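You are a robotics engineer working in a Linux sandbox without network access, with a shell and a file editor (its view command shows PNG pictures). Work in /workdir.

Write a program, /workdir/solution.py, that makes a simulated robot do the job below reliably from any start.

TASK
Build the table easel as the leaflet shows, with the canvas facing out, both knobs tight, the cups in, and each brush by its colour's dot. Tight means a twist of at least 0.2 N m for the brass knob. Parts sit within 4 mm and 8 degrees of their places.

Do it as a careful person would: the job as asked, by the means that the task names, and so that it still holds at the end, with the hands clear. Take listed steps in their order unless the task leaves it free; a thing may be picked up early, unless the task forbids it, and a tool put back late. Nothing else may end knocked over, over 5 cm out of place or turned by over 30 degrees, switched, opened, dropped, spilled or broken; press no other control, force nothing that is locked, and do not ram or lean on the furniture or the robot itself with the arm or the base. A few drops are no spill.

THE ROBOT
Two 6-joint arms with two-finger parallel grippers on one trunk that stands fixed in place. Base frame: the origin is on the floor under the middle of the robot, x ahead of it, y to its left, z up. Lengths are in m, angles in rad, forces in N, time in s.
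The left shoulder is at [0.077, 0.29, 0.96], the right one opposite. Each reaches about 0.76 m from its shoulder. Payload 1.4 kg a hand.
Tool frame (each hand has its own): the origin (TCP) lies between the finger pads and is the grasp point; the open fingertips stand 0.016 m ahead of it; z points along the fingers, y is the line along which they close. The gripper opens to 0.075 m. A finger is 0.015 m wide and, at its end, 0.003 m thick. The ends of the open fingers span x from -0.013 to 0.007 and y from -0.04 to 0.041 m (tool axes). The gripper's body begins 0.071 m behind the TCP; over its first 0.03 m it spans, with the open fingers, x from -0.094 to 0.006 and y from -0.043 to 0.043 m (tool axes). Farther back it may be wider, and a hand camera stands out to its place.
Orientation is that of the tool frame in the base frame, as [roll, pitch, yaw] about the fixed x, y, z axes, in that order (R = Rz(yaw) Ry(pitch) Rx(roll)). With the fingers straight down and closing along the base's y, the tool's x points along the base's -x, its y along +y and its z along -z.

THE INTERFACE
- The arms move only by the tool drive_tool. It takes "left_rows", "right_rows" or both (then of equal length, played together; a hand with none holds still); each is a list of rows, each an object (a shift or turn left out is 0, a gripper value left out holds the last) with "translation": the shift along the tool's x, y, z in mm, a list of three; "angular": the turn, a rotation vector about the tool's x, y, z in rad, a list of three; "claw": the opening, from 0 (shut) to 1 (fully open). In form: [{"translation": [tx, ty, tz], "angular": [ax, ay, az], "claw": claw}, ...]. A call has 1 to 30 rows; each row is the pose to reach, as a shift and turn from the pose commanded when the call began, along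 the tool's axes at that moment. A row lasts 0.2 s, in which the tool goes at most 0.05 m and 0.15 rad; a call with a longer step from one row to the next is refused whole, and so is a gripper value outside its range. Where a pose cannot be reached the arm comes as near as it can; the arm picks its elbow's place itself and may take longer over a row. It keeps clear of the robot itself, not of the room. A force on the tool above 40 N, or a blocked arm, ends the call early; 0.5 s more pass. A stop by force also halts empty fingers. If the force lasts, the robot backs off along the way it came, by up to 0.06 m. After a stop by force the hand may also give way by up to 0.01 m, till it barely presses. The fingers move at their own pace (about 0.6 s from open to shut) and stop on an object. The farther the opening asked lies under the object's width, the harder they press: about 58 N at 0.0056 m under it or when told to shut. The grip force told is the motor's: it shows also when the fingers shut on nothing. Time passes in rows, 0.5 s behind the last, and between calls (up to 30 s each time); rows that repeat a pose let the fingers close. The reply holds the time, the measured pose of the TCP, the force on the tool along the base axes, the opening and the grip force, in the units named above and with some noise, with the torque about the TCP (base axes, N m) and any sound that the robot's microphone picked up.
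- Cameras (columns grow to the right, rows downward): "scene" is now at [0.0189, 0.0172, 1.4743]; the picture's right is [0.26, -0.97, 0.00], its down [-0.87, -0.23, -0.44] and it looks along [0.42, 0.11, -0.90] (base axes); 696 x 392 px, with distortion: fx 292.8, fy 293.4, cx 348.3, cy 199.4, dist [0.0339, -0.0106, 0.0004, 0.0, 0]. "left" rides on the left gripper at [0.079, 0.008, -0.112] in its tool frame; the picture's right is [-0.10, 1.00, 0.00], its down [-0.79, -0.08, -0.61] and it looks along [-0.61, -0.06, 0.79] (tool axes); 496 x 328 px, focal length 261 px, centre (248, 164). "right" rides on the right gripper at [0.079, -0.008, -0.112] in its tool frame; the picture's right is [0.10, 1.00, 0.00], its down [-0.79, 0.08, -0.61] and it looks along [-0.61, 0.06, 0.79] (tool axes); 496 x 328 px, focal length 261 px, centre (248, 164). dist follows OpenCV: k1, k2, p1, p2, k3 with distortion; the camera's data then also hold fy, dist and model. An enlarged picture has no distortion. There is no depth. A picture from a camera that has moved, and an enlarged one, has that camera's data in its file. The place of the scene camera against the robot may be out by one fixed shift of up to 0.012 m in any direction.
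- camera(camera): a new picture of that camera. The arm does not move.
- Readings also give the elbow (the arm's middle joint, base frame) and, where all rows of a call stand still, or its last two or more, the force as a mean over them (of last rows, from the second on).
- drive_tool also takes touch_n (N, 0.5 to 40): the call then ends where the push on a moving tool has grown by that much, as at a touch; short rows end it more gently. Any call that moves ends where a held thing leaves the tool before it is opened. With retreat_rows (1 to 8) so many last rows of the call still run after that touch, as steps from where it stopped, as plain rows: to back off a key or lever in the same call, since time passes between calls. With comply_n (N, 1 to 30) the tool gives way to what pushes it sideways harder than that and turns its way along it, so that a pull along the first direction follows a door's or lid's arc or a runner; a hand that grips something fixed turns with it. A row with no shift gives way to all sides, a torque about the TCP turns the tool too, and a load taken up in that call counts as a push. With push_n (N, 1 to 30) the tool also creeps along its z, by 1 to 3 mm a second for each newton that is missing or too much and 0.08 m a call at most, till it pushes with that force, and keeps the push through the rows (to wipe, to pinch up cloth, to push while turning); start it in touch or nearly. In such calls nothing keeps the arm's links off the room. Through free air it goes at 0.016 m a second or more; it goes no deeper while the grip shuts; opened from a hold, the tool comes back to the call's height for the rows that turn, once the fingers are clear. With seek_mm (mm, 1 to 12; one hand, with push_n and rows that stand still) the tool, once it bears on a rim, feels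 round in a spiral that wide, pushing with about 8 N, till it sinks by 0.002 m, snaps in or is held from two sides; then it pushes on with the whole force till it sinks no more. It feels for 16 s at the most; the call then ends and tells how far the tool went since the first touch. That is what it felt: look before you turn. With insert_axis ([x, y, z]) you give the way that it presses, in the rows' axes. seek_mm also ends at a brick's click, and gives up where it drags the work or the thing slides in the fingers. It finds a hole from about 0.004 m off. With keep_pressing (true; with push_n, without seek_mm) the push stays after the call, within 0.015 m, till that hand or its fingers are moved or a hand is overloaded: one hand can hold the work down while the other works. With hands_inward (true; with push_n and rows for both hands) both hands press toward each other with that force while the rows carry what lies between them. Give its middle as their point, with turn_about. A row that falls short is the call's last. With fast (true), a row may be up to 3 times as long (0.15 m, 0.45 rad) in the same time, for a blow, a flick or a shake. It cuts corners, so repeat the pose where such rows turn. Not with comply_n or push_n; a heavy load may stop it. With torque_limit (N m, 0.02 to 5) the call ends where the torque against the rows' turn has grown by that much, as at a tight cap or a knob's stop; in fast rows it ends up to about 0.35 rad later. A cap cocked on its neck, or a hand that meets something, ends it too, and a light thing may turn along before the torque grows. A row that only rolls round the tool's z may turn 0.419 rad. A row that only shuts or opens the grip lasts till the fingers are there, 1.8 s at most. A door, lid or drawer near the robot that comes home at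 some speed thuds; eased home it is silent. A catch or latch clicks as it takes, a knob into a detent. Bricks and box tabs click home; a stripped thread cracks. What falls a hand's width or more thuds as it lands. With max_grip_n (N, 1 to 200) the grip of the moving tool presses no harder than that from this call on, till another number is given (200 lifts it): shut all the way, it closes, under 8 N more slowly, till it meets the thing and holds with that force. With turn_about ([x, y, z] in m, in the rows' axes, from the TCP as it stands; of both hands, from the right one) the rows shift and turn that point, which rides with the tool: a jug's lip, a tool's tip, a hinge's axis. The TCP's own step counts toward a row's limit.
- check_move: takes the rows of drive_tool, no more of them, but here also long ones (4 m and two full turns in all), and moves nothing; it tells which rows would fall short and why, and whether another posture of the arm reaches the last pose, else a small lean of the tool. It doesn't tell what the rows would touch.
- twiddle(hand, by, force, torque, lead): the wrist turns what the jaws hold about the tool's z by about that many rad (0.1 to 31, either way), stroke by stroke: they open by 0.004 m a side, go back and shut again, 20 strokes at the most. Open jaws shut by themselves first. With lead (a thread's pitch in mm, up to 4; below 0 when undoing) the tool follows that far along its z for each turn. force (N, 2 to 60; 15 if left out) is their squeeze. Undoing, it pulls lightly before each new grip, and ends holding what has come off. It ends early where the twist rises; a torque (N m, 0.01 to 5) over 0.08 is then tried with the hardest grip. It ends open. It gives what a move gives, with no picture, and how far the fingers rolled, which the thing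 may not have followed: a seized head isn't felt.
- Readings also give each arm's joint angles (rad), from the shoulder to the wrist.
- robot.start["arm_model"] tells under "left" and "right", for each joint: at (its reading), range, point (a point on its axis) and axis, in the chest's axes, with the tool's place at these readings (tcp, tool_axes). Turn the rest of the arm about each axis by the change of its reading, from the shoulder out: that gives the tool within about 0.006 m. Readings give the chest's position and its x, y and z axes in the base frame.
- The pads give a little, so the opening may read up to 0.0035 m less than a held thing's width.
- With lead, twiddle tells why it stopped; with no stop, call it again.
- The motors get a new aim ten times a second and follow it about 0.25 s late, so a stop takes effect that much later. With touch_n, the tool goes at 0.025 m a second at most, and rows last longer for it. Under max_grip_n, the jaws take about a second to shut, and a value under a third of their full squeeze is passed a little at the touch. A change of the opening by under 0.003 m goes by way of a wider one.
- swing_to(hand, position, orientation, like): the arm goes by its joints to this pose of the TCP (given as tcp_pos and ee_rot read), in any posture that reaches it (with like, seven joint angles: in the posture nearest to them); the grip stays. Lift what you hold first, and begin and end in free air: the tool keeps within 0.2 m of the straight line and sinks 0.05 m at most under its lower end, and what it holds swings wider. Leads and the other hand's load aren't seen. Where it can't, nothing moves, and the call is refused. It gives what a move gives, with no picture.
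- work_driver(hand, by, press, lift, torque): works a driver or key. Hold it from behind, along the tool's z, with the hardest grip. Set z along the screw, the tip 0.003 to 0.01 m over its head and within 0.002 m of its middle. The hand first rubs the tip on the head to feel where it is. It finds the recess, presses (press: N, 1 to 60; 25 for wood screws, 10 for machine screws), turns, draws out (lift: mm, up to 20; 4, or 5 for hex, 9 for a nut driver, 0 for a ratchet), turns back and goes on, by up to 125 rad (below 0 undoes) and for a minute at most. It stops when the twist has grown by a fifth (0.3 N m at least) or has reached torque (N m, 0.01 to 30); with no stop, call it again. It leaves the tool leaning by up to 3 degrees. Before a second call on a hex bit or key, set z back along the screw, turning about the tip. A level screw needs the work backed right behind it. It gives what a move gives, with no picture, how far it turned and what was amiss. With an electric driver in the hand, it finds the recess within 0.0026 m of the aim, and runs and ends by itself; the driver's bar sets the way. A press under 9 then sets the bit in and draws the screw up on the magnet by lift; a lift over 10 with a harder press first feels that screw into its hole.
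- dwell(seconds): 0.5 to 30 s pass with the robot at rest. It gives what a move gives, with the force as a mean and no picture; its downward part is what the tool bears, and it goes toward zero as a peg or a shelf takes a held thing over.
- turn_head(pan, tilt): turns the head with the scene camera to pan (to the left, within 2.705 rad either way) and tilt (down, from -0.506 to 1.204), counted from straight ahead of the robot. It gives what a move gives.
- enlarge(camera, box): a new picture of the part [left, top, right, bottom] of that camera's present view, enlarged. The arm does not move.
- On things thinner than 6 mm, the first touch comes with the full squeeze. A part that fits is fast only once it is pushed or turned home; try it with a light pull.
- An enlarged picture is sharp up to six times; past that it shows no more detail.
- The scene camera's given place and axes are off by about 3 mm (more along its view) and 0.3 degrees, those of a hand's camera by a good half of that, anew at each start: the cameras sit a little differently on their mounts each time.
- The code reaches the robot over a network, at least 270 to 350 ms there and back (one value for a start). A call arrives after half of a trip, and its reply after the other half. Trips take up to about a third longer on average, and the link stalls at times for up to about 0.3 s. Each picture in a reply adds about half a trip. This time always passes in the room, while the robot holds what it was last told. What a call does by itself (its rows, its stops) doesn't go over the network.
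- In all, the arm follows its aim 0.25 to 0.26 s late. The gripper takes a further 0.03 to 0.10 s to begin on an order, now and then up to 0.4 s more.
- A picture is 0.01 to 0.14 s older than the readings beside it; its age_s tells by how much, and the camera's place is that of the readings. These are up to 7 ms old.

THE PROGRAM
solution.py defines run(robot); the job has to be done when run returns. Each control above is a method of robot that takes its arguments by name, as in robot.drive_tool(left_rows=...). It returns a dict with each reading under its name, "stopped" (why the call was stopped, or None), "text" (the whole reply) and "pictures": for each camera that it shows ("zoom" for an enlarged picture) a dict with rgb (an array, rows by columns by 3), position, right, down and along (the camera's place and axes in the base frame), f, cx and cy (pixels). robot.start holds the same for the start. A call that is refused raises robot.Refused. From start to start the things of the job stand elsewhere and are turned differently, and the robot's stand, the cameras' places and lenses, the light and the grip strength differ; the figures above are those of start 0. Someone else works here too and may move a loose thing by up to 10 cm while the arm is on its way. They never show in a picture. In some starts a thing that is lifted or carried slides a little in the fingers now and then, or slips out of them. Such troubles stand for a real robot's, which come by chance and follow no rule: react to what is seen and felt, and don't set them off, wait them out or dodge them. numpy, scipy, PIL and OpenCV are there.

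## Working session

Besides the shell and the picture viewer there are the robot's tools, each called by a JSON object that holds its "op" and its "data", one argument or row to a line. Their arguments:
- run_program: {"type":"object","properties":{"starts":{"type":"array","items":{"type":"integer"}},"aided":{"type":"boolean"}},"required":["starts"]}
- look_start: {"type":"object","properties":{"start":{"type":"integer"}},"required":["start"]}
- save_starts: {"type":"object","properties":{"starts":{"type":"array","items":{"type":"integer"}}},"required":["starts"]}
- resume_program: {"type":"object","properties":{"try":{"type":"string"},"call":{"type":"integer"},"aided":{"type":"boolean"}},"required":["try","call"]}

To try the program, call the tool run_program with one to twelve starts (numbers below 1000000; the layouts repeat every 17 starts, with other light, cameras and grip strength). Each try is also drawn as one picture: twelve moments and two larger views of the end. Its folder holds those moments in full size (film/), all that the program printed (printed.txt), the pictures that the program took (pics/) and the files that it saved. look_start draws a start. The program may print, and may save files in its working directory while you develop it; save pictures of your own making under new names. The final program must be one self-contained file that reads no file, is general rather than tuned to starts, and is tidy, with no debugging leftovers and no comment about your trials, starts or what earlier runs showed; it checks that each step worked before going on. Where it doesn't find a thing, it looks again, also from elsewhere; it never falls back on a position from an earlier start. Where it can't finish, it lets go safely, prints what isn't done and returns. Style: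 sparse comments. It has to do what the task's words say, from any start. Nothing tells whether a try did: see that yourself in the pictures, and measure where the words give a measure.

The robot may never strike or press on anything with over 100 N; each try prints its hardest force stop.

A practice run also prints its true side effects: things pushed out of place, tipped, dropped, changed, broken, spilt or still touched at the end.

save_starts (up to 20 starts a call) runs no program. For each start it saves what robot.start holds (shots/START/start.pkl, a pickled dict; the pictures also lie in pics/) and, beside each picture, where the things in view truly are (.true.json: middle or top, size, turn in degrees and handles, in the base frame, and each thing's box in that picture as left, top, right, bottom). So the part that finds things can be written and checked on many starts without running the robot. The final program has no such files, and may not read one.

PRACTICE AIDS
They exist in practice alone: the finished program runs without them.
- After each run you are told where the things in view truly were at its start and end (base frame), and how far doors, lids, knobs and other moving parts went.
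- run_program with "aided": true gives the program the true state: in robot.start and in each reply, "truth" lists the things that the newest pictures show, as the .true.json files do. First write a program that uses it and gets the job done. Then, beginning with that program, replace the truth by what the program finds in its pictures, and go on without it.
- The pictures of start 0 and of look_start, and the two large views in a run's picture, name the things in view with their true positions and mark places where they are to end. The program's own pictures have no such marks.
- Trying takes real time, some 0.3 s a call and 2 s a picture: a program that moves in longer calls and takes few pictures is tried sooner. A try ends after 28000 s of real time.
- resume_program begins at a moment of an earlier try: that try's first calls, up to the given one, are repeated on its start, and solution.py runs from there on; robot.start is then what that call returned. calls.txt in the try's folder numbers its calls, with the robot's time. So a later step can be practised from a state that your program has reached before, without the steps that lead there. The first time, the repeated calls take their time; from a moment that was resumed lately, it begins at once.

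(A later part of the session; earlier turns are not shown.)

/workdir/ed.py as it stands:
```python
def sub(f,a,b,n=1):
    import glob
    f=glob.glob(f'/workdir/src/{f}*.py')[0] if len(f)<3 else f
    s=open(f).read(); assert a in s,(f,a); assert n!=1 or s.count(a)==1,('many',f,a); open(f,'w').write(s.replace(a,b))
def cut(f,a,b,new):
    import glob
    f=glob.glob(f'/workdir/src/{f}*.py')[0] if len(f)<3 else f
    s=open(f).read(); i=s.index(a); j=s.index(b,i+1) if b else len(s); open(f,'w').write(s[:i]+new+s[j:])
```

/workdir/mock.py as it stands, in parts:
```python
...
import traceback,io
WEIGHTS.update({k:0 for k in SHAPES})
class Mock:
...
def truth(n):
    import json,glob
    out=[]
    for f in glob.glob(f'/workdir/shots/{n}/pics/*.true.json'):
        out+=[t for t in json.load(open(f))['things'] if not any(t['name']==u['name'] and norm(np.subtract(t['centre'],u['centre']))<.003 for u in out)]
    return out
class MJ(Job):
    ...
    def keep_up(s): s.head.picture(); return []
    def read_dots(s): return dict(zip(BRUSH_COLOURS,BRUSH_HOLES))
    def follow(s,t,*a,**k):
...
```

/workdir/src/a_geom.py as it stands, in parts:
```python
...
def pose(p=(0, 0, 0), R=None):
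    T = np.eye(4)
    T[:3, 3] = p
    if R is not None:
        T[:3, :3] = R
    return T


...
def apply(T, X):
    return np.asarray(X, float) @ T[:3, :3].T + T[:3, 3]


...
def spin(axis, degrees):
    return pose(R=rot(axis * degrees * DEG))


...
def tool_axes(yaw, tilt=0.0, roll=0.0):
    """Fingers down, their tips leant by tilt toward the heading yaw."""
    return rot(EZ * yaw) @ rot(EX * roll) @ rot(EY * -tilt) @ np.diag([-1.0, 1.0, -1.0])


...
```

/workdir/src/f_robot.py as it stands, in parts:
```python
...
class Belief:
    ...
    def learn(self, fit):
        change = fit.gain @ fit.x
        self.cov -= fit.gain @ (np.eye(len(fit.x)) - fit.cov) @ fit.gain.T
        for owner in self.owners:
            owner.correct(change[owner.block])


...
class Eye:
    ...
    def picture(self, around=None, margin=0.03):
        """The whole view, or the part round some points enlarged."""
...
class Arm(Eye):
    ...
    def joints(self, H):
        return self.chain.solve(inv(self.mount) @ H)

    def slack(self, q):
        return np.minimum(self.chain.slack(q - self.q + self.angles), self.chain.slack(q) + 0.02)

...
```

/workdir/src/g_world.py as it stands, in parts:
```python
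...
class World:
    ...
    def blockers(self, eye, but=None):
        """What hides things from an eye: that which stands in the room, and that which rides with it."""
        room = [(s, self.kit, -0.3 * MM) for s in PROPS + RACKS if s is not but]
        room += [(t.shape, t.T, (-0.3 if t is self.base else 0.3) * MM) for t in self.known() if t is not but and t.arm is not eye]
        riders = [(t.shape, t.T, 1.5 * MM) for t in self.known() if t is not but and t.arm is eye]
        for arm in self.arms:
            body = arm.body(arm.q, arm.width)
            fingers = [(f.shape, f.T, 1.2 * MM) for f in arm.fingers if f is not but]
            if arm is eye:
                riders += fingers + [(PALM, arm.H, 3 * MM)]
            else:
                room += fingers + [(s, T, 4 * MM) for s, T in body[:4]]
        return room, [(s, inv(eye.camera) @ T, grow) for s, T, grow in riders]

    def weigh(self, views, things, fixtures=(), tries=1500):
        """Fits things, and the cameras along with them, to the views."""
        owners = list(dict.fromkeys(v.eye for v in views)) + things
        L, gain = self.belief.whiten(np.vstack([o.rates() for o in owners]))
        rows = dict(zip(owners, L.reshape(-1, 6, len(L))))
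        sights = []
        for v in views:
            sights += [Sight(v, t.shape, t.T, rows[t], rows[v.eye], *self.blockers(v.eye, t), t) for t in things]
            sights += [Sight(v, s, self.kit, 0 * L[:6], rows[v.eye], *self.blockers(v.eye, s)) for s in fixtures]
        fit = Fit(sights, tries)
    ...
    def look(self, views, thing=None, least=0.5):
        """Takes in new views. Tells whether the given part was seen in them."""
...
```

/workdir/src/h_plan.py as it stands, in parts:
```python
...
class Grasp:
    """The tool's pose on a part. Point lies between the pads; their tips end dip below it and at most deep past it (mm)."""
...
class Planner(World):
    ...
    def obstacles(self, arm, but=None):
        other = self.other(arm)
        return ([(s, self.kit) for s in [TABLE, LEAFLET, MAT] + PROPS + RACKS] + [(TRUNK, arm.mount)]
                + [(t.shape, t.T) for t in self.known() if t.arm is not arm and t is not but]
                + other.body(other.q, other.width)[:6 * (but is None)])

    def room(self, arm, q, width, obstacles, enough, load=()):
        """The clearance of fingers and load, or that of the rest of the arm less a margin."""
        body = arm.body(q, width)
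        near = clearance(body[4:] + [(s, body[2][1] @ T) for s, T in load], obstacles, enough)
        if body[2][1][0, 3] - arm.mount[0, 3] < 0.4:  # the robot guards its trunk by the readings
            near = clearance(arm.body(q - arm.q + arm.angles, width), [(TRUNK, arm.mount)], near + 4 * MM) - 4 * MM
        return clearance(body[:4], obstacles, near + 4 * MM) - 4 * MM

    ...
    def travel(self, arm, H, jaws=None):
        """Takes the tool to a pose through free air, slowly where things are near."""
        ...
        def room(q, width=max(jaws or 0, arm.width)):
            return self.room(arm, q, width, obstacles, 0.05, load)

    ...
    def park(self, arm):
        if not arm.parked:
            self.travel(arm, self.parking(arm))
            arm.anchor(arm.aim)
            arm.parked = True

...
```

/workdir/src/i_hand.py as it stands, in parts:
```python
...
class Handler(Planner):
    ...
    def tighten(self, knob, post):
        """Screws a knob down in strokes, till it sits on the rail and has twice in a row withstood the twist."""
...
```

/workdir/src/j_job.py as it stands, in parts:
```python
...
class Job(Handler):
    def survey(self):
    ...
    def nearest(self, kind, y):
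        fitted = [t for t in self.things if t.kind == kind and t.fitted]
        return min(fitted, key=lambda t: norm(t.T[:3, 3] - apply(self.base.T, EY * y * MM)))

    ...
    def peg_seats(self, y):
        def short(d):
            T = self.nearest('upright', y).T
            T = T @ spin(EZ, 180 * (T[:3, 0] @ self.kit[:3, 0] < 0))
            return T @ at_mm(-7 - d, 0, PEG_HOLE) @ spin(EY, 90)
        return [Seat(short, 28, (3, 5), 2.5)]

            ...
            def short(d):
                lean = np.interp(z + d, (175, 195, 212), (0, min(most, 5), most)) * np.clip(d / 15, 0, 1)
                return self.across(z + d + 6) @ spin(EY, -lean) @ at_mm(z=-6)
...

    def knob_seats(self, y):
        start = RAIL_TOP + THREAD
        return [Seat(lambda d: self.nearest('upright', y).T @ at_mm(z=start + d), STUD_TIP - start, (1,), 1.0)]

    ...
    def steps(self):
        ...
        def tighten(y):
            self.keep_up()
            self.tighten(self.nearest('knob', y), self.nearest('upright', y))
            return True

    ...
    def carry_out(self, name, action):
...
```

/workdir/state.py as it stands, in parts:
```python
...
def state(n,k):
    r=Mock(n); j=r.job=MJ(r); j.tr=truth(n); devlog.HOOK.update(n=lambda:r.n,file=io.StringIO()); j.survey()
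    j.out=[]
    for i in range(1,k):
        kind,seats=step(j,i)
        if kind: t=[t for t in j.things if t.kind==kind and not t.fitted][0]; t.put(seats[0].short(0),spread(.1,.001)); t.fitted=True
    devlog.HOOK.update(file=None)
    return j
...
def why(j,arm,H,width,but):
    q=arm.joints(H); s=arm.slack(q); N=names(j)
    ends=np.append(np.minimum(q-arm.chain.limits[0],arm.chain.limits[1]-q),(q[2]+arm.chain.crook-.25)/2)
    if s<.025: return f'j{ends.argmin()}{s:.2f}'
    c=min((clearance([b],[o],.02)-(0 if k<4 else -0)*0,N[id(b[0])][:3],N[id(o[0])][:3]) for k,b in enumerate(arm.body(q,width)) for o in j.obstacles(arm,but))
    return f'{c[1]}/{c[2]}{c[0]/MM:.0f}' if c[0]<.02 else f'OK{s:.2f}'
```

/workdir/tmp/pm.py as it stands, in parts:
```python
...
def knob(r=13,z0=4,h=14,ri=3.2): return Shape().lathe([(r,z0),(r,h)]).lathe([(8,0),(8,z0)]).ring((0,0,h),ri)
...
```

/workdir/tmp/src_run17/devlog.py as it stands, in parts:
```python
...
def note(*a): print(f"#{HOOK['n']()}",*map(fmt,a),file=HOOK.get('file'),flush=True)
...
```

```bash
cd /workdir && cat src/d_models.py
```

```text
from c_shape import *  #dev


# ---------------------------------------------------------------- the kit and the robot
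# The easel's frame: origin on the mat between the mortises, x to the back, y to the left.
# Every part is drawn as it sits in the finished easel; the peg points along its own z.

POSTS = (70, -70)
BASE_TOP = 27.8
CUP_HOLES = [(-92.7, y) for y in (30, -30)]
BRUSH_HOLES = [(-92.7, y) for y in (118, 80, -80, -118)]
DOT_X = -107.4
PEG_HOLE, SHOULDER, RAIL_TOP, THREAD, STUD_TIP = 53, 205, 214.8, 5.8, 228
MORTISE_DEPTH, WELL_DEPTH, LEDGE_AT = 22.8, 19.8, 60
MAT_THICK, REST_HEIGHT = 8.7, 10
TIGHT = 0.27  # N m, with a margin over the 0.2 asked for
BRUSH_COLOURS = ('red', 'yellow', 'green', 'blue')
ROUND = ('cup', 'knob', 'peg', *BRUSH_COLOURS)
BARS = ('brace', 'ledge', 'clamp', 'rail')
WEIGHTS = {'upright': 0.4, 'brace': 0.4, 'ledge': 0.7, 'clamp': 0.6, 'rail': 0.3, 'canvas': 0.6, 'knob': 0.4, 'cup': 0.3}


def base_shape():
    s = Shape().box((-114.7, -70.7), span(270), (0, BASE_TOP), 'wood').box((25.3, 50.1), span(102), (0, 19.3))
    for y in POSTS:
        s.box((-70.7, 54.8), span(38, y), (0, BASE_TOP), 'wood').slot(0, y, BASE_TOP, 14.2, 20.3)
    for x, y in CUP_HOLES:
        s.ring((x, y, BASE_TOP), 15.5)
    for x, y in BRUSH_HOLES:
        s.ring((x, y, BASE_TOP), 7.4).ring((DOT_X, y, BASE_TOP + 0.3), 4.4)
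    return s.done()


def fence_shape():
    s = Shape()
    for k in (-1, 1):
        s.box((-123.3, -115.9), span(29.6, 70 * k), (0, 11.4)).box((-109.5, -75), span(7.6, 139.6 * k), (0, 11.4))
    return s.done()


def rests_shape():
    s = Shape()
    for x, y in itertools.product((-70, 10), (190, 260, 330, 390)):
        s.box(span(7.8, x), span(27.8, y), (0, REST_HEIGHT))
    return s.done()


def bar_shape(xs, length, paint, lip=None):
    s = Shape().box(xs, span(length), (0, 11.8), paint)
    if lip:
        s.box((xs[0], xs[0] + 5), span(length), lip, paint)
    for y in POSTS:
        s.slot(0, y, 11.8, 15.7, 21.7).slot(0, y, 0, 15.7, 21.7, -1)
    return s.done()


def rail_shape():
    s = Shape().box(span(27.7), span(179.7), (0, 9.8), 'walnut')
    for y in POSTS:
        s.ring((0, y, 9.8), 8.5).ring((0, y, 9.8), 5.6)
    return s.done()


def upright_shape():
    levels = ((5.3, 8.3, 0), (6.9, 9.9, 3), (6.9, 9.9, 195), (3.2, 6.2, SHOULDER))
    s = Shape().hull([(i * x, j * y, z) for x, y, z in levels for i in (-1, 1) for j in (-1, 1)], 'wood')
    s.lathe([(2.9, SHOULDER), (2.9, 223), (0.7, STUD_TIP)], rims=())
    return s.ring((-7, 0, PEG_HOLE), 3.1, -EX).ring((7, 0, PEG_HOLE), 3.1, EX).done()


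def peg_shape():
    head = [p for z in (-19.4, 0) for p in circle(8, 0.5) * 7 / math.cos(math.pi / 8) + EZ * z]
    s = Shape().hull(head).lathe([(2.9, 0), (2.9, 25), (1.5, 28)], 'walnut', rims=())
    for n, z in itertools.product(circle(8), (-15, -10, -5)):
        s.spot((7 * n + EZ * z) * MM, n, 'walnut')
    return s.done()


def cup_shape():
    s = Shape().lathe([(14.2, 0), (15, 2), (15, 40)], 'white').ring((0, 0, 40), 11.8)
    for p in circle(16):
        s.spot((13.4 * p + EZ * 40) * MM, EZ, 'white')
    return s.done()


def knob_shape():
    s = Shape().lathe([(12.9, 5), (12.9, 13), (12, 14)], rims=(0, 2)).lathe([(8, 0), (8, 5)], rims=(0,))
    for p in circle(16):
        s.spot((8 * p + EZ * 14) * MM, EZ, 'brass')
        s.spot((10.5 * p + EZ * 5) * MM, -EZ, 'brass')
        s.spot((12.9 * p + EZ * 9) * MM, p, 'brass')
    return s.ring((0, 0, 14), 3.2).ring((0, 0, 0), 3.2, -EZ).done()


def brush_shape(colour):
    s = Shape().lathe([(5.5, 0), (6.9, 3), (6.9, 66)], colour, rims=(0,))
    return s.lathe([(7.2, 66), (7.2, 88)], rims=(0,)).lathe([(7.55, 88), (7.55, 106)]).done()


def canvas_shape():
    s = Shape().box(span(12.9), span(159.2), (0, 99.5))
    for y, z in itertools.product((-10, 0, 10), (20, 35, 50, 65, 80)):
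        s.spot(np.array([-6.45, y, z]) * MM, -EX, 'pink')
        s.spot(np.array([6.45, y, z]) * MM, EX, 'white')
    for y in range(-70, 71, 20):
        s.spot(np.array([0, y, 99.5]) * MM, EZ, 'white')
    return s.done()


SHAPES = {
    'base': base_shape(), 'upright': upright_shape(), 'peg': peg_shape(), 'cup': cup_shape(), 'knob': knob_shape(),
    'canvas': canvas_shape(), 'rail': rail_shape(), 'brace': bar_shape(span(31.8), 189.6, 'wood'),
    'ledge': bar_shape((-27.8, 15.8), 209.6, 'teal', (11.8, 23.6)),
    'clamp': bar_shape((-30, 15.8), 183.8, 'pink', (-6.8, 0)),
    **{colour: brush_shape(colour) for colour in BRUSH_COLOURS}}
MAT = Shape(60).box((-179.8, 119.3), span(838.8), (-MAT_THICK, 0)).done()
PROPS = [fence_shape(), rests_shape()]
RACKS = [Shape().box((-19.7, 89.8), span(39.8, -190), (0, 19.6)).done(),
         Shape().box((-9.9, 20.1), (-409.6, -235), (0, 17.7)).done(),
         Shape().box((64.5, 72.2), span(69.6, -325), (0, 14.4)).box((87.8, 95.5), span(69.6, -325), (0, 14.4)).done()]
TABLE = Shape(2000).block((-260, 600), (-700, 1200), (-60, -MAT_THICK)).done()
LEAFLET = Shape(100).block((135, 250), (-60, 520), (0, 240)).done()
TRUNK = (Shape(100).block((-100, 163), span(880), (600, 858)).rod((-30, 0, 858), (-30, 0, 1550), 70)
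         .rod((65, 300, 858), (65, 300, 1000), 55).rod((65, -300, 858), (65, -300, 1000), 55).done())


def finger_shape(side):
    s = Shape(5)
    levels = [(16, -5.5, 5.5, 0, 2), (-12, -30.5, 6, 0, 7.5), (-57, -70, 6, 2.5, 28)]
    for pair in zip(levels, levels[1:]):
        s.hull([(x, side * y, z) for z, *xs, y0, y1 in pair for x in xs for y in (y0, y1)])
    s.solid([(x, side * y, z) for x, z in ((-45, -30), (-94, -52), (-94, -70), (-45, -70)) for y in (2, 21)])
    return s.block((-45, 6) if side < 0 else (-94, -45), (side * 2, side * 36), (-72, -57)).block((-94, 6), (2 * side, 28 * side), (-70, -57)).done()


def camera_shape(side):
    lean = rot(EZ * 0.1 * side) @ rot(EY * -0.66)
    s = Shape(6).rod((-20, 2 * side, -120), (85, 8 * side, -122), 5, 4)
    s.solid(np.array(list(itertools.product((-12, 12), repeat=3))) @ lean.T + (87, 8.7 * side, -122))
    return s.done()


OPENING = 0.075
FINGERS = {side: finger_shape(side) for side in (-1, 1)}
CAMERAS = {side: camera_shape(side) for side in (-1, 1)}
PALM = (Shape(12).block((-94, 6), span(86), (-91, -60)).block((-93, -70), span(26), (-110, -90))
        .rod((-44, 0, -90), (-44, 0, -190), 28.5).done())
WRIST = (Shape(12).rod((28, 0, -74), (92, 0, -74), 31).block((-15, 45), span(76), (-45, 20))
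         .block((28, 72), span(60), (-74, -20)).done())
FOREARM = (Shape(30).block((0, 245), span(56), span(56, 58)).block((-30, 90), span(90), (-30, 85))
           .rod((245, -35, 60), (245, 35, 60), 31).done())
```

```bash
cd /workdir && cat > tmp/e1.py <<'EOF'
from ed import *
cut('j',"""        for arm in self.arms:
            for x, y, z, yaw, tilt in""","""    def read_dots""",'''        for arm in self.arms:
            self.carry_out('a first look', lambda: self.calibrate(arm))

    def calibrate(self, arm):
        """Learns how an arm and its camera truly stand, from its fingers and two views of the board."""
        for x, y, z, yaw, tilt in ((-0.2, 0.3, 0.25, 0.0, 0.15), (-0.17, 0.38, 0.16, -0.5, 0.35)):
            place = apply(self.kit, [x, y * arm.side, z])
            place[0] = max(place[0], 0.29)
            self.travel(arm, pose(place, tool_axes(yaw * arm.side, tilt)), OPENING)
            view = arm.picture()
            fit = self.weigh([view], arm.fingers)
            self.belief.learn(fit)
            note('fingers', fit.count, fit.match, arm.errors[7] / MM)  #dev
            self.look([view])
        self.park(arm)
        return True

''')
sub('j',"""    def knob_seats(self, y):
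        start = RAIL_TOP + THREAD
""","""    def knob_seats(self, y, start=RAIL_TOP + THREAD):
""")
sub('j',"""            self.tighten(self.nearest('knob', y), self.nearest('upright', y))
""","""            knob = self.nearest('knob', y)
            self.tighten(knob, self.nearest('upright', y))
            knob.seats = self.knob_seats(y, RAIL_TOP)
""")
sub('mock.py',"WEIGHTS.update({k:0 for k in SHAPES})","WEIGHTS.update({k:0 for k in SHAPES}); Arm.FRICTION=Arm.FRICTION*0")
EOF
PYTHONPATH=. python tmp/e1.py
cat > tmp/t1.py <<'EOF'
from mock import *
for n in (6,1,8,9,0,2):
    r=Mock(n); j=r.job=MJ(r); j.tr=truth(n); f=io.StringIO(); devlog.HOOK.update(n=lambda:r.n,file=f); j.survey()
    out=[]
    for arm in j.arms:
        for x, y, z, yaw, tilt in ((-0.2, 0.3, 0.25, 0.0, 0.15), (-0.17, 0.38, 0.16, -0.5, 0.35)):
            place = apply(j.kit, [x, y * arm.side, z]); place[0] = max(place[0], 0.29)
            q=arm.joints(pose(place, tool_axes(yaw * arm.side, tilt)))
            out.append((round(j.room(arm,q,OPENING,j.obstacles(arm),.1)*1000),round(float(arm.slack(q)),2)))
    print(n,out)
EOF
PYTHONPATH=. python tmp/t1.py
```

```text
Traceback (most recent call last):
  File "/workdir/tmp/t1.py", line 1, in <module>
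    from mock import *
  File "/workdir/mock.py", line 2, in <module>
    from harness import *
  File "/workdir/harness.py", line 6, in <module>
    from j_job import *
  File "/workdir/src/j_job.py", line 1, in <module>
    from i_hand import *  #dev
    ^^^^^^^^^^^^^^^^^^^^
  File "/workdir/src/i_hand.py", line 1, in <module>
    from h_plan import *  #dev
    ^^^^^^^^^^^^^^^^^^^^
  File "/workdir/src/h_plan.py", line 1, in <module>
    from g_world import *  #dev
    ^^^^^^^^^^^^^^^^^^^^^
  File "/workdir/src/g_world.py", line 1, in <module>
    from f_robot import *  #dev
    ^^^^^^^^^^^^^^^^^^^^^
  File "/workdir/src/f_robot.py", line 1, in <module>
    from e_vision import *  #dev
    ^^^^^^^^^^^^^^^^^^^^^^
  File "/workdir/src/e_vision.py", line 1, in <module>
    from d_models import *  #dev
    ^^^^^^^^^^^^^^^^^^^^^^
  File "/workdir/src/d_models.py", line 1, in <module>
    from c_shape import *  #dev
    ^^^^^^^^^^^^^^^^^^^^^
  File "/workdir/src/c_shape.py", line 1, in <module>
    from b_kin import *  #dev
    ^^^^^^^^^^^^^^^^^^^
  File "/workdir/src/b_kin.py", line 1, in <module>
    from a_geom import *  #dev
    ^^^^^^^^^^^^^^^^^^^^
  File "/workdir/src/a_geom.py", line 6, in <module>
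    import cv2
ModuleNotFoundError: No module named 'cv2'
```

```bash
cd /workdir && echo $PYTHONPATH; cat > py <<'EOF'
#!/bin/sh
PYTHONPATH=/workdir:$PYTHONPATH exec python "$@"
EOF
chmod +x py; ./py tmp/t1.py
```

```text
6 [(100, 0.26), (78, 0.55), (70, 0.26), (37, 0.73)]
1 [(85, 0.27), (73, 0.7), (85, 0.27), (73, 0.7)]
8 [(83, 0.27), (77, 0.66), (85, 0.27), (73, 0.74)]
9 [(100, 0.26), (80, 0.55), (100, 0.26), (42, 0.77)]
0 [(100, 0.27), (100, 0.63), (98, 0.27), (74, 0.82)]
2 [(100, 0.26), (100, 0.69), (100, 0.26), (100, 0.69)]
```

```bash
cd /workdir && (timeout 560 python mock.py 1 2 5 6 9 0 3 4 8 > tmp/m1.txt 2>&1 & timeout 560 python mock.py 7 10 11 12 13 14 15 16 > tmp/m2.txt 2>&1; wait); cat tmp/m1.txt tmp/m2.txt
```

```text
1 [0.42 0.  ] upr:r1.3 upr:r1.2 bra:l2.7 peg:r2.6> peg:r2.4 peg:r2.6> peg:r2.2 led:l2.2 can:r1.6 cla:l2.5> cla:l1.4 (29s) rai:l0.9 kno:r1.5 turn:l-91..42/45 kno:r1.5 turn:r-42..91/45 cup:r1.1 cup:r1.0 red:r2.0 yel:r1.9 gre:r1.5 blu:r1.5 calls 748 pics 246 t 1423
#149   route 163
#196   route 137
#267   route 224
#567   route 181
2 [0.57 0.  ] bas:l1.7 upr:r1.5 upr:r1.4 bra:l2.4> bra:l3.7 (52s) peg:r2.4 peg:r2.2 led:l3.1 can:r3.6 cla:l2.7> cla:l2.3 (23s) rai:l1.7 kno:r1.6 turn:l-84..28/45 kno:r1.5 turn:r-28..84/45 cup:r1.2 cup:r1.2 red:r2.2 yel:r2.1 gre:r1.8 blu:r1.8 calls 768 pics 248 t 1437
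#271   route 125
5 [0.47 0.  ] upr:r1.3 upr:r1.3 bra:l2.7 peg:r2.4> peg:l2.5 peg:r2.3> peg:r2.2 led:l2.4 can:r1.8 cla:l1.3 rai:l1.2 kno:r1.5 turn:l-91..42/45 kno:r1.4 turn:r-42..91/45 cup:r1.1 cup:r1.5> cup:r1.5 (15s) red:r2.0 yel:r1.9 gre:r1.6 blu:r1.6 calls 757 pics 246 t 1439
6 [0.37 0.15] upr:l1.3 upr:l1.4 bra:l1.9 left peg:FAIL no grasp serves(4s) calls 119 pics 42 t 207
9 [0.47 0.15] upr:l1.3 upr:l1.4 bra:l2.1 peg:l2.8> peg:l2.2 peg:r2.4> peg:r2.2 led:l2.2 can:r2.4 cla:l1.9 rai:l1.2 kno:l1.6 turn:l-84..49/45 kno:r1.6 turn:l-91..42/45 cup:l1.1 cup:l1.2 red:r2.2 yel:l1.9 gre:r1.7 blu:r1.7 calls 730 pics 239 t 1390
#603   route 134
#636   route 160
0 [0.52 0.1 ] upr:l1.5 upr:r1.5 bra:l2.7 peg:l2.5 peg:r2.3 led:l2.8 can:r3.6 cla:l2.8 rai:l1.5 kno:l1.6 turn:l-84..49/45 kno:r1.5 turn:l-84..21/45 cup:l1.3 cup:r1.2 red:r2.2 yel:r2.1 gre:r1.7 blu:r1.7 calls 710 pics 228 t 1357
#27   route 123
#236   route 207
3 [0.47 0.05] upr:r1.4 upr:r1.3 bra:l2.1 peg:r2.4> peg:r2.5 peg:r2.3> peg:r2.2 led:l2.4 can:r1.8 cla:l3.7 rai:l1.1 kno:r1.5 turn:l-84..49/45 kno:r1.5 turn:r-28..98/45 cup:r1.2 cup:r1.1 red:r2.1 yel:r2.0 gre:r1.6 blu:r1.6 calls 739 pics 240 t 1406
#272   route 168
4 [0.47 0.  ] upr:r1.3 upr:r1.3 bra:l2.7 peg:r2.4> peg:r2.4 peg:r2.3> peg:r2.2 led:l2.4 can:r1.8 cla:l2.2 rai:l1.2 kno:r1.5 turn:l-91..42/45 kno:r1.5 turn:r-42..91/45 cup:r1.1 cup:r1.2 red:r2.0 yel:r1.9 gre:r1.6 blu:r1.6 calls 733 pics 239 t 1403
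#271   route 208
#302   route 162
8 [0.42 0.05] upr:r1.4 upr:r1.3 bra:l2.0 peg:r2.6> peg:r2.5 peg:r2.6> peg:r2.2 led:l2.1 can:r1.6 cla:l2.4> cla:l1.5 (25s) rai:l0.9 kno:l1.6 turn:l-84..49/45 kno:r1.6 turn:r-35..98/45 cup:r1.0 cup:r1.1 red:r2.0 yel:r1.9 gre:r1.6 blu:r1.5 calls 739 pics 246 t 1399
#93   route 138
#149   route 193
#196   route 157
7 [0.52 0.1 ] upr:l1.5 upr:r1.5 bra:l2.7 peg:r2.5 peg:r2.3 led:l2.8 can:r3.6 cla:l3.3 rai:l1.5 kno:l1.7 turn:l-84..49/45 kno:r1.5 turn:l-84..21/45 cup:l1.3 cup:r1.2 red:r2.2 yel:r2.1 gre:r1.7 blu:r1.7 calls 714 pics 228 t 1366
#27   route 123
#125   route 127
10 [0.42 0.05] upr:r1.4 upr:r1.3 bra:l2.0 peg:r2.9> peg:r2.6 peg:r2.6> peg:r2.4 (13s) led:l2.1 can:r1.6 cla:l2.3> cla:l1.5 (26s) rai:l0.9 kno:l1.6 turn:l-84..49/45 kno:r1.6 turn:r-35..98/45 cup:r1.0 cup:r1.1 red:r2.0 yel:r1.9 gre:r1.6 blu:r1.5 calls 747 pics 246 t 1426
#95   route 129
#152   route 153
#174   route 167
#200   route 166
11 [0.52 0.1 ] upr:l1.5 upr:r1.5 bra:l2.7 peg:r2.5 peg:r2.3 led:l2.8 can:r3.6 cla:l2.8 rai:l1.5 kno:l1.6 turn:l-84..49/45 kno:r1.5 turn:l-84..21/45 cup:l1.2 cup:r1.2 red:r2.2 yel:r2.1 gre:r1.7 blu:r1.7 calls 712 pics 228 t 1361
#27   route 123
12 [0.42 0.  ] upr:r1.3 upr:r1.2 bra:l2.7 peg:r2.6> peg:r2.4 peg:r2.6> peg:r2.2 led:l2.2 can:r1.6 cla:l2.5> cla:l1.4 (23s) rai:l0.9 kno:r1.6 turn:l-91..42/45 kno:l1.7 turn:r-42..91/45 cup:r1.1 cup:r1.0 red:r2.0 yel:r1.9 gre:r1.5 blu:r1.5 calls 748 pics 246 t 1431
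#152   route 156
#199   route 147
#271   route 149
13 [0.52 0.  ] upr:r1.4 upr:r1.3 bra:l4.1 peg:r2.4 peg:r2.2 led:l3.0 can:r3.2 cla:l2.8> cla:l2.3 (24s) rai:l1.6 kno:r1.5 turn:l-91..35/50 kno:r1.5 turn:r-35..91/50 cup:r1.2 cup:r1.2 red:r2.1 yel:r2.0 gre:r1.7 blu:r1.7 calls 726 pics 234 t 1393
#156   route 126
14 [0.52 0.1 ] upr:l1.5 upr:r1.5 bra:l2.7 peg:r2.5 peg:r2.3 led:l2.8 can:r3.6 cla:l2.8 rai:l1.5 kno:l1.6 turn:l-84..49/45 kno:r1.5 turn:l-84..21/45 cup:l1.2 cup:r1.3 red:r2.2 yel:r2.1 gre:r1.7 blu:r1.7 calls 713 pics 228 t 1363
#27   route 123
#237   route 168
15 [0.47 0.05] upr:r1.4 upr:r1.3 bra:l2.1 peg:r2.4> peg:r2.4 peg:r2.3> peg:r2.1 led:l2.4 can:r1.8 cla:l3.7 rai:l1.1 kno:r1.6 turn:l-84..49/45 kno:r1.6 turn:r-28..98/45 cup:r1.2 cup:r1.1 red:r2.1 yel:r2.0 gre:r1.6 blu:r1.6 calls 738 pics 240 t 1400
16 [0.42 0.  ] upr:r1.3 upr:r1.2 bra:l2.7 peg:r2.6> peg:r2.4 peg:r2.7> peg:r2.2 led:l2.3 can:r1.6 cla:r3.0 rai:l0.9 kno:r1.6 turn:l-91..42/45 kno:r1.8 turn:r-42..91/45 cup:r1.1 cup:r1.0 red:r2.0 yel:r1.9 gre:r1.5 blu:r1.5 calls 735 pics 239 t 1418
#152   route 159
#199   route 151
```

```bash
cd /workdir && cat state.py && sed -n 1,128p src/a_geom.py | grep -n "def " && cat src/b_kin.py | sed -n 1,74p
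```

```text
"""mock job with the first k steps done"""
from mock import *
def step(j,i):
    name,a=j.steps()[i]
    if 'tight' in name: return None,None
    j.fit=lambda *x:x; r=a(); del j.fit; return r
def state(n,k):
    r=Mock(n); j=r.job=MJ(r); j.tr=truth(n); devlog.HOOK.update(n=lambda:r.n,file=io.StringIO()); j.survey()
    j.out=[]
    for i in range(1,k):
        kind,seats=step(j,i)
        if kind: t=[t for t in j.things if t.kind==kind and not t.fitted][0]; t.put(seats[0].short(0),spread(.1,.001)); t.fitted=True
    devlog.HOOK.update(file=None)
    return j
def names(j):
    d={id(s):k for k,s in SHAPES.items()}
    import d_models as m
    for k in 'TABLE LEAFLET MAT TRUNK PALM WRIST FOREARM'.split(): d[id(getattr(m,k))]=k
    for s in PROPS: d[id(s)]='prop'
    for s in RACKS: d[id(s)]='rack'
    for s in FINGERS.values(): d[id(s)]='finger'
    for s in CAMERAS.values(): d[id(s)]='cam'
    return d
def why(j,arm,H,width,but):
    q=arm.joints(H); s=arm.slack(q); N=names(j)
    ends=np.append(np.minimum(q-arm.chain.limits[0],arm.chain.limits[1]-q),(q[2]+arm.chain.crook-.25)/2)
    if s<.025: return f'j{ends.argmin()}{s:.2f}'
    c=min((clearance([b],[o],.02)-(0 if k<4 else -0)*0,N[id(b[0])][:3],N[id(o[0])][:3]) for k,b in enumerate(arm.body(q,width)) for o in j.obstacles(arm,but))
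    return f'{c[1]}/{c[2]}{c[0]/MM:.0f}' if c[0]<.02 else f'OK{s:.2f}'
18:def unit(v):
23:def norm(v):
27:def rot(v):
31:def rotvec(R):
39:def pose(p=(0, 0, 0), R=None):
47:def at_mm(x=0.0, y=0.0, z=0.0, R=None):
51:def inv(T):
55:def apply(T, X):
59:def shifted(T, d):
63:def nudged(T, d):
68:def gap(A, B):
73:def turned_about(T, point, v):
78:def skew(v):
82:def lever(arm):
89:def spread(shift, turn):
94:def spin(axis, degrees):
98:def heading(v):
102:def wrap(a):
106:def angle(a, b):
110:def swing(a, b):
118:def tool_axes(yaw, tilt=0.0, roll=0.0):
123:def from_rpy(r):
127:def to_rpy(R):
from a_geom import *  #dev


# ---------------------------------------------------------------- arm kinematics

class Chain:
    """One arm, with its angles counted from the pose: upper arm up, forearm ahead, fingers down."""
    AXES = np.array([EZ, EY, EY, EY, EX, EZ])
    ZERO = np.array([0, 0, math.pi / 2, math.pi / 2, math.pi / 2, 0])
    USED = [0, 1, 3, 4, 5, 6]

    def __init__(self, model, chest):
        now = np.array(model['at'])[self.USED]
        points = np.array(model['point'])[self.USED] + chest
        axes = unit(np.array(model['axis'])[self.USED])
        M, at_zero, sign = np.eye(4), [], []
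        for i in range(6):
            at_zero.append(apply(M, points[i]))
            sign.append(np.sign(M[:3, :3] @ axes[i] @ self.AXES[i]))
            M = M @ turned_about(np.eye(4), points[i], axes[i] * (self.ZERO[i] - now[i]))
        self.points, self.sign = np.array(at_zero), np.array(sign)
        self.home = pose(apply(M, np.array(model['tcp']) + chest), tool_axes(0))
        self.limits = np.sort((np.array(model['range'])[self.USED].T - self.ZERO) * self.sign, axis=0)
        self.cross = np.array([self.points[5, 0], self.points[0, 1], self.points[4, 2]])
        self.cross_in_tool = apply(inv(self.home), self.cross)
        self.shoulder = np.array([*self.points[0, :2], self.points[1, 2]])
        self.crook = math.atan2(*(self.points[3] - self.points[2])[[0, 2]])

    def forward(self, q):
        """The tool's pose, with a point on each joint's axis and that axis."""
        R, t = np.eye(3), np.zeros(3)
        points, axes = np.empty((6, 3)), np.empty((6, 3))
        for i in range(6):
            points[i], axes[i] = R @ self.points[i] + t, R @ self.AXES[i]
            R = R @ rot(self.AXES[i] * q[i])
            t = points[i] - R @ self.points[i]
        return pose(t, R) @ self.home, points, axes

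    def links(self, q):
        """The frames of forearm and wrist, each at its first joint, and of the tool."""
        T, points, _ = self.forward(q)
        return [pose(points[i], rot(EZ * q[0]) @ rot(EY * q[1:i + 1].sum())) for i in (2, 3)] + [T]

    def jacobian(self, q):
        T, points, axes = self.forward(q)
        return np.vstack([np.cross(axes, T[:3, 3] - points).T, axes.T])

    def solve(self, T):
        """The angles for one or many tool poses, limits aside; too far a pose gets a straight elbow."""
        w = T[..., :3, :3] @ self.cross_in_tool + T[..., :3, 3] - self.shoulder
        turn = np.arctan2(w[..., 1], w[..., 0])
        R = T[..., :3, :3] @ self.home[:3, :3].T
        cos, sin = np.cos(turn)[..., None], np.sin(turn)[..., None]
        ahead, across = cos * R[..., 0, :] + sin * R[..., 1, :], cos * R[..., 1, :] - sin * R[..., 0, :]
        pitch = np.arctan2(ahead[..., 2], R[..., 2, 2])
        side = -np.arcsin(np.clip(across[..., 2], -1, 1))
        roll = np.arctan2(across[..., 0], across[..., 1])
        drop = self.points[3, 2] - self.cross[2]
        r = np.hypot(w[..., 0], w[..., 1]) + drop * np.sin(pitch) - (self.points[1, 0] - self.shoulder[0])
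        z = w[..., 2] + drop * np.cos(pitch)
        a, b = norm(self.points[2] - self.points[1]), norm(self.points[3] - self.points[2])
        bend = np.arccos(np.clip((r * r + z * z - a * a - b * b) / (2 * a * b), -1, 1))
        lean = np.arctan2(r, z) - np.arctan2(b * np.sin(bend), a + b * np.cos(bend))
        elbow = bend - self.crook
        return np.stack([turn, lean, elbow, pitch - lean - elbow, side, roll], -1)

    def within_reach(self, q):
        low = np.maximum(self.limits[0], [-9, -9, 0.15 - self.crook, -9, -9, -9])
        return np.clip(q, low + 0.005, self.limits[1] - 0.005)

    def slack(self, q):
        """How far (rad) the angles are from the joints' ends and from a straight elbow."""
        ends = np.minimum(q - self.limits[0], self.limits[1] - q).min(-1)
        return np.minimum(ends, (q[..., 2] + self.crook - 0.25) / 2)
```

```bash
cd /workdir && cat > tmp/t2.py <<'EOF'
from state import *
j=state(6,4)
for y in POSTS:
  seat=j.peg_seats(y)[0]
  for arm in j.arms:
    print('y',y,arm.name)
    for roll in (-90,-67,-45,-22,0,22,45,67,90):
        row=[]
        for tilt in (10,20,30,40,50,60,70):
            G=Grasp((0,0,-12),0,tilt,14,0,5,spin(EY,-90)).G
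            row.append('|'.join(why(j,arm,seat.short(d)@spin(EZ,roll)@G,.019,1) for d in (44,0)))
        print('%4d'%roll,*['%-22s'%r for r in row])
EOF
./py tmp/t2.py
```

```text
y 70 left
 -90 j3-0.13|j3-0.29        j3-0.02|j3-0.17        j3-0.83|j3-0.62        j3-1.01|j3-0.79        j3-1.22|j3-0.96        j3-1.42|j3-1.15        j3-1.61|j3-1.32       
 -67 fin/bas16|fin/upr-4    cam/TRU-1|fin/upr-1    cam/TRU-15|fin/upr2    cam/TRU-24|fin/upr5    j3-0.52|j3-0.27        j3-1.20|j3-0.78        j3-1.60|j3-1.17       
 -45 fin/upr9|fin/upr-6     cam/TRU1|fin/upr-3     cam/TRU-14|fin/upr0    cam/TRU-24|fin/upr5    j2-0.10|fin/upr6       j3-0.99|j3-0.33        j3-1.64|j3-0.97       
 -22 PAL/upr-13|PAL/upr-15  fin/upr-7|PAL/upr-13   cam/TRU-1|PAL/upr-11   cam/TRU-23|PAL/upr-7   j2-0.07|fin/upr3       j2-0.21|j2-0.04        j3-1.43|j3-0.58       
   0 PAL/upr-13|PAL/upr-28  PAL/upr-6|PAL/upr-15   fin/upr6|PAL/upr-14    cam/TRU-15|PAL/upr-8   cam/TRU-28|fin/upr2    j2-0.09|fin/upr6       j3-0.51|j3-0.19       
  22 PAL/upr-13|PAL/upr-15  fin/upr-6|PAL/upr-13   cam/TRU3|PAL/upr-10    cam/TRU-18|PAL/upr-7   cam/TRU-28|fin/upr3    cam/TRU-30|fin/upr7    j2-0.05|j30.01        
  45 WRI/upr-19|PAL/upr-25  WRI/upr5|WRI/upr-19    cam/TRU-7|WRI/upr-8    cam/TRU-24|PAL/upr4    cam/TRU-28|fin/bra6    cam/TRU-30|fin/bra6    cam/TRU-28|j30.02     
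  67 PAL/upr0|PAL/upr-25    cam/TRU-1|PAL/upr-14   cam/TRU-15|PAL/upr-8   cam/TRU-25|PAL/upr-3   cam/TRU-28|fin/bas4    cam/TRU-30|fin/bas-0   PAL/TRU-36|j3-0.22    
  90 j3-0.49|j3-0.66        j3-0.40|j3-0.53        j3-0.30|j3-0.42        j3-0.20|j3-0.30        j3-0.09|j3-0.18        j4-0.01|j3-0.61        j3-0.90|j3-0.77       
y 70 right
 -90 j3-1.18|j3-1.18        j3-1.18|j3-1.18        j3-1.17|j3-1.18        j3-1.17|j3-1.17        j3-1.16|j3-1.16        j3-1.15|j3-1.16        j3-1.15|j3-1.15       
 -67 j3-0.85|j3-0.84        j3-0.83|j3-0.81        j3-0.81|j3-0.78        j3-0.78|j3-0.74        j3-0.75|j3-0.69        j3-0.70|j3-0.60        j3-0.60|j3-0.37       
 -45 j3-0.54|j3-0.52        j3-0.50|j3-0.47        j3-0.47|j3-0.42        j3-0.42|j3-0.36        j3-0.37|j3-0.28        j3-0.29|j3-0.15        j3-0.14|j6-0.12       
 -22 j3-0.22|j3-0.19        j3-0.17|j3-0.13        j6-0.12|j6-0.12        j6-0.12|j6-0.12        j6-0.12|j6-0.12        j6-0.12|j6-0.12        j6-0.12|j6-0.12       
   0 j6-0.12|j6-0.12        j6-0.12|j6-0.12        j6-0.12|j6-0.12        j6-0.04|j6-0.12        cam/TRU-28|fin/upr2    cam/TRU-30|fin/upr7    cam/TRU-28|cam/MAT6   
  22 PAL/upr-13|PAL/upr-15  fin/upr-7|PAL/upr-13   cam/TRU-1|PAL/upr-11   cam/TRU-23|PAL/upr-7   cam/TRU-28|fin/upr3    cam/TRU-30|fin/upr7    cam/TRU-28|cam/MAT4   
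  45 WRI/upr6|PAL/upr-25    cam/TRU1|fin/upr-3     cam/TRU-14|fin/upr0    cam/TRU-24|PAL/upr4    cam/TRU-28|fin/bra6    cam/TRU-30|fin/bra6    cam/TRU-28|PAL/TRU3   
  67 WRI/upr-8|WRI/upr-27   cam/TRU-1|WRI/upr-16   cam/TRU-15|PAL/upr-8   cam/TRU-24|PAL/upr-3   cam/TRU-28|fin/bas4    cam/TRU-30|FOR/TRU-6   PAL/TRU-36|FOR/TRU-22 
  90 PAL/bas-13|PAL/upr-22  j3-0.02|PAL/upr-15     j3-0.06|PAL/bra-13     j3-0.07|j30.00         j3-0.06|j30.01         j3-0.01|FOR/TRU-17     FOR/TRU-66|FOR/TRU-32 
y -70 left
 -90 j3-0.61|j3-0.41        j3-0.77|j3-0.55        j3-0.93|j3-0.70        j3-1.09|j3-0.84        j3-1.21|j3-0.96        j3-1.27|j3-1.04        j3-1.24|j3-1.05       
 -67 WRI/upr-21|PAL/upr-25  cam/TRU-1|WRI/upr-19   j3-0.08|PAL/upr-8      j3-0.46|j3-0.17        j3-0.77|j3-0.45        j3-0.94|j3-0.66        j3-0.99|j3-0.77       
 -45 WRI/upr-14|PAL/upr-25  cam/TRU1|WRI/upr-14    cam/TRU-14|fin/upr0    cam/TRU-24|PAL/upr4    cam/TRU-28|fin/bra6    j3-0.21|j3-0.06        j3-0.45|j3-0.33       
 -22 PAL/upr-13|PAL/upr-15  fin/upr-7|PAL/upr-13   cam/TRU-1|PAL/upr-11   cam/TRU-23|PAL/upr-7   cam/TRU-28|fin/upr3    cam/TRU-31|fin/upr7    cam/TRU-28|cam/MAT4   
   0 PAL/upr-13|PAL/upr-28  PAL/upr-6|PAL/upr-15   fin/upr6|PAL/upr-14    cam/TRU-15|PAL/upr-8   cam/TRU-28|fin/upr2    cam/TRU-31|fin/upr7    cam/TRU-28|cam/MAT6   
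  22 PAL/upr-13|PAL/upr-15  fin/upr-6|PAL/upr-13   cam/TRU3|PAL/upr-10    cam/TRU-18|PAL/upr-7   cam/TRU-28|fin/upr3    cam/TRU-31|fin/bra7    cam/TRU-28|fin/bra6   
  45 fin/upr9|j3-0.04       cam/TRU9|fin/upr-3     cam/TRU-7|fin/upr0     cam/TRU-25|fin/upr5    cam/TRU-28|fin/bra6    cam/TRU-31|fin/bra6    cam/TRU-28|PAL/TRU3   
  67 j3-0.64|j3-0.72        j3-0.41|j3-0.62        j3-0.24|j3-0.28        j3-0.07|j3-0.03        cam/TRU-28|fin/bas4    cam/TRU-31|fin/bas-0   PAL/TRU-36|fin/bas-5  
  90 j3-1.09|j3-1.10        j3-1.08|j3-1.09        j3-1.07|j3-1.08        j3-0.78|j3-1.05        j3-0.62|j3-0.72        j3-0.48|j3-0.55        j3-0.35|j3-0.23       
y -70 right
 -90 j3-1.14|j3-1.15        j3-1.14|j3-1.14        j3-1.13|j3-1.14        j3-1.13|j3-1.13        j3-1.12|j3-1.12        j3-1.11|j3-1.11        j3-1.09|j3-1.10       
 -67 j3-0.82|j3-0.80        j3-0.79|j3-0.77        j3-0.76|j3-0.73        j3-0.73|j3-0.67        j3-0.68|j3-0.59        j3-0.61|j3-0.45        j3-0.44|PAL/bas-2     
 -45 j3-0.52|j3-0.49        j3-0.47|j3-0.43        j3-0.43|j3-0.37        j3-0.37|j3-0.28        j3-0.30|j3-0.17        cam/TRU-30|fin/bra6    cam/TRU-28|PAL/TRU2   
 -22 j3-0.21|j3-0.18        fin/upr-6|j6-0.12      cam/TRU3|PAL/upr-10    cam/TRU-18|PAL/upr-7   cam/TRU-28|fin/upr3    cam/TRU-30|fin/upr7    cam/TRU-28|fin/bra7   
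   0 PAL/upr-13|PAL/upr-28  PAL/upr-6|PAL/upr-15   fin/upr6|PAL/upr-14    cam/TRU-15|PAL/upr-8   cam/TRU-28|fin/upr2    cam/TRU-30|fin/upr7    cam/TRU-28|cam/MAT6   
  22 PAL/upr-13|PAL/upr-15  fin/upr-7|PAL/upr-13   cam/TRU-1|PAL/upr-11   cam/TRU-23|PAL/upr-7   cam/TRU-28|fin/upr3    cam/TRU-30|fin/bra7    cam/TRU-28|cam/MAT4   
  45 fin/upr9|fin/upr-6     cam/TRU1|fin/upr-3     cam/TRU-14|fin/upr0    cam/TRU-24|fin/upr5    cam/TRU-28|fin/upr6    cam/TRU-30|fin/bra6    cam/TRU-28|PAL/TRU3   
  67 fin/bas14|fin/upr-4    cam/TRU-1|fin/upr-1    cam/TRU-15|fin/upr2    cam/TRU-24|fin/upr5    j3-0.03|FOR/TRU-2      j3-0.07|j3-0.01        j3-0.07|j3-0.05       
  90 j3-0.33|j3-0.19        j3-0.43|j3-0.29        j3-0.52|j3-0.38        j3-0.56|j3-0.44        j3-0.57|j3-0.46        j3-0.54|j3-0.45        j3-0.47|j3-0.39       
```

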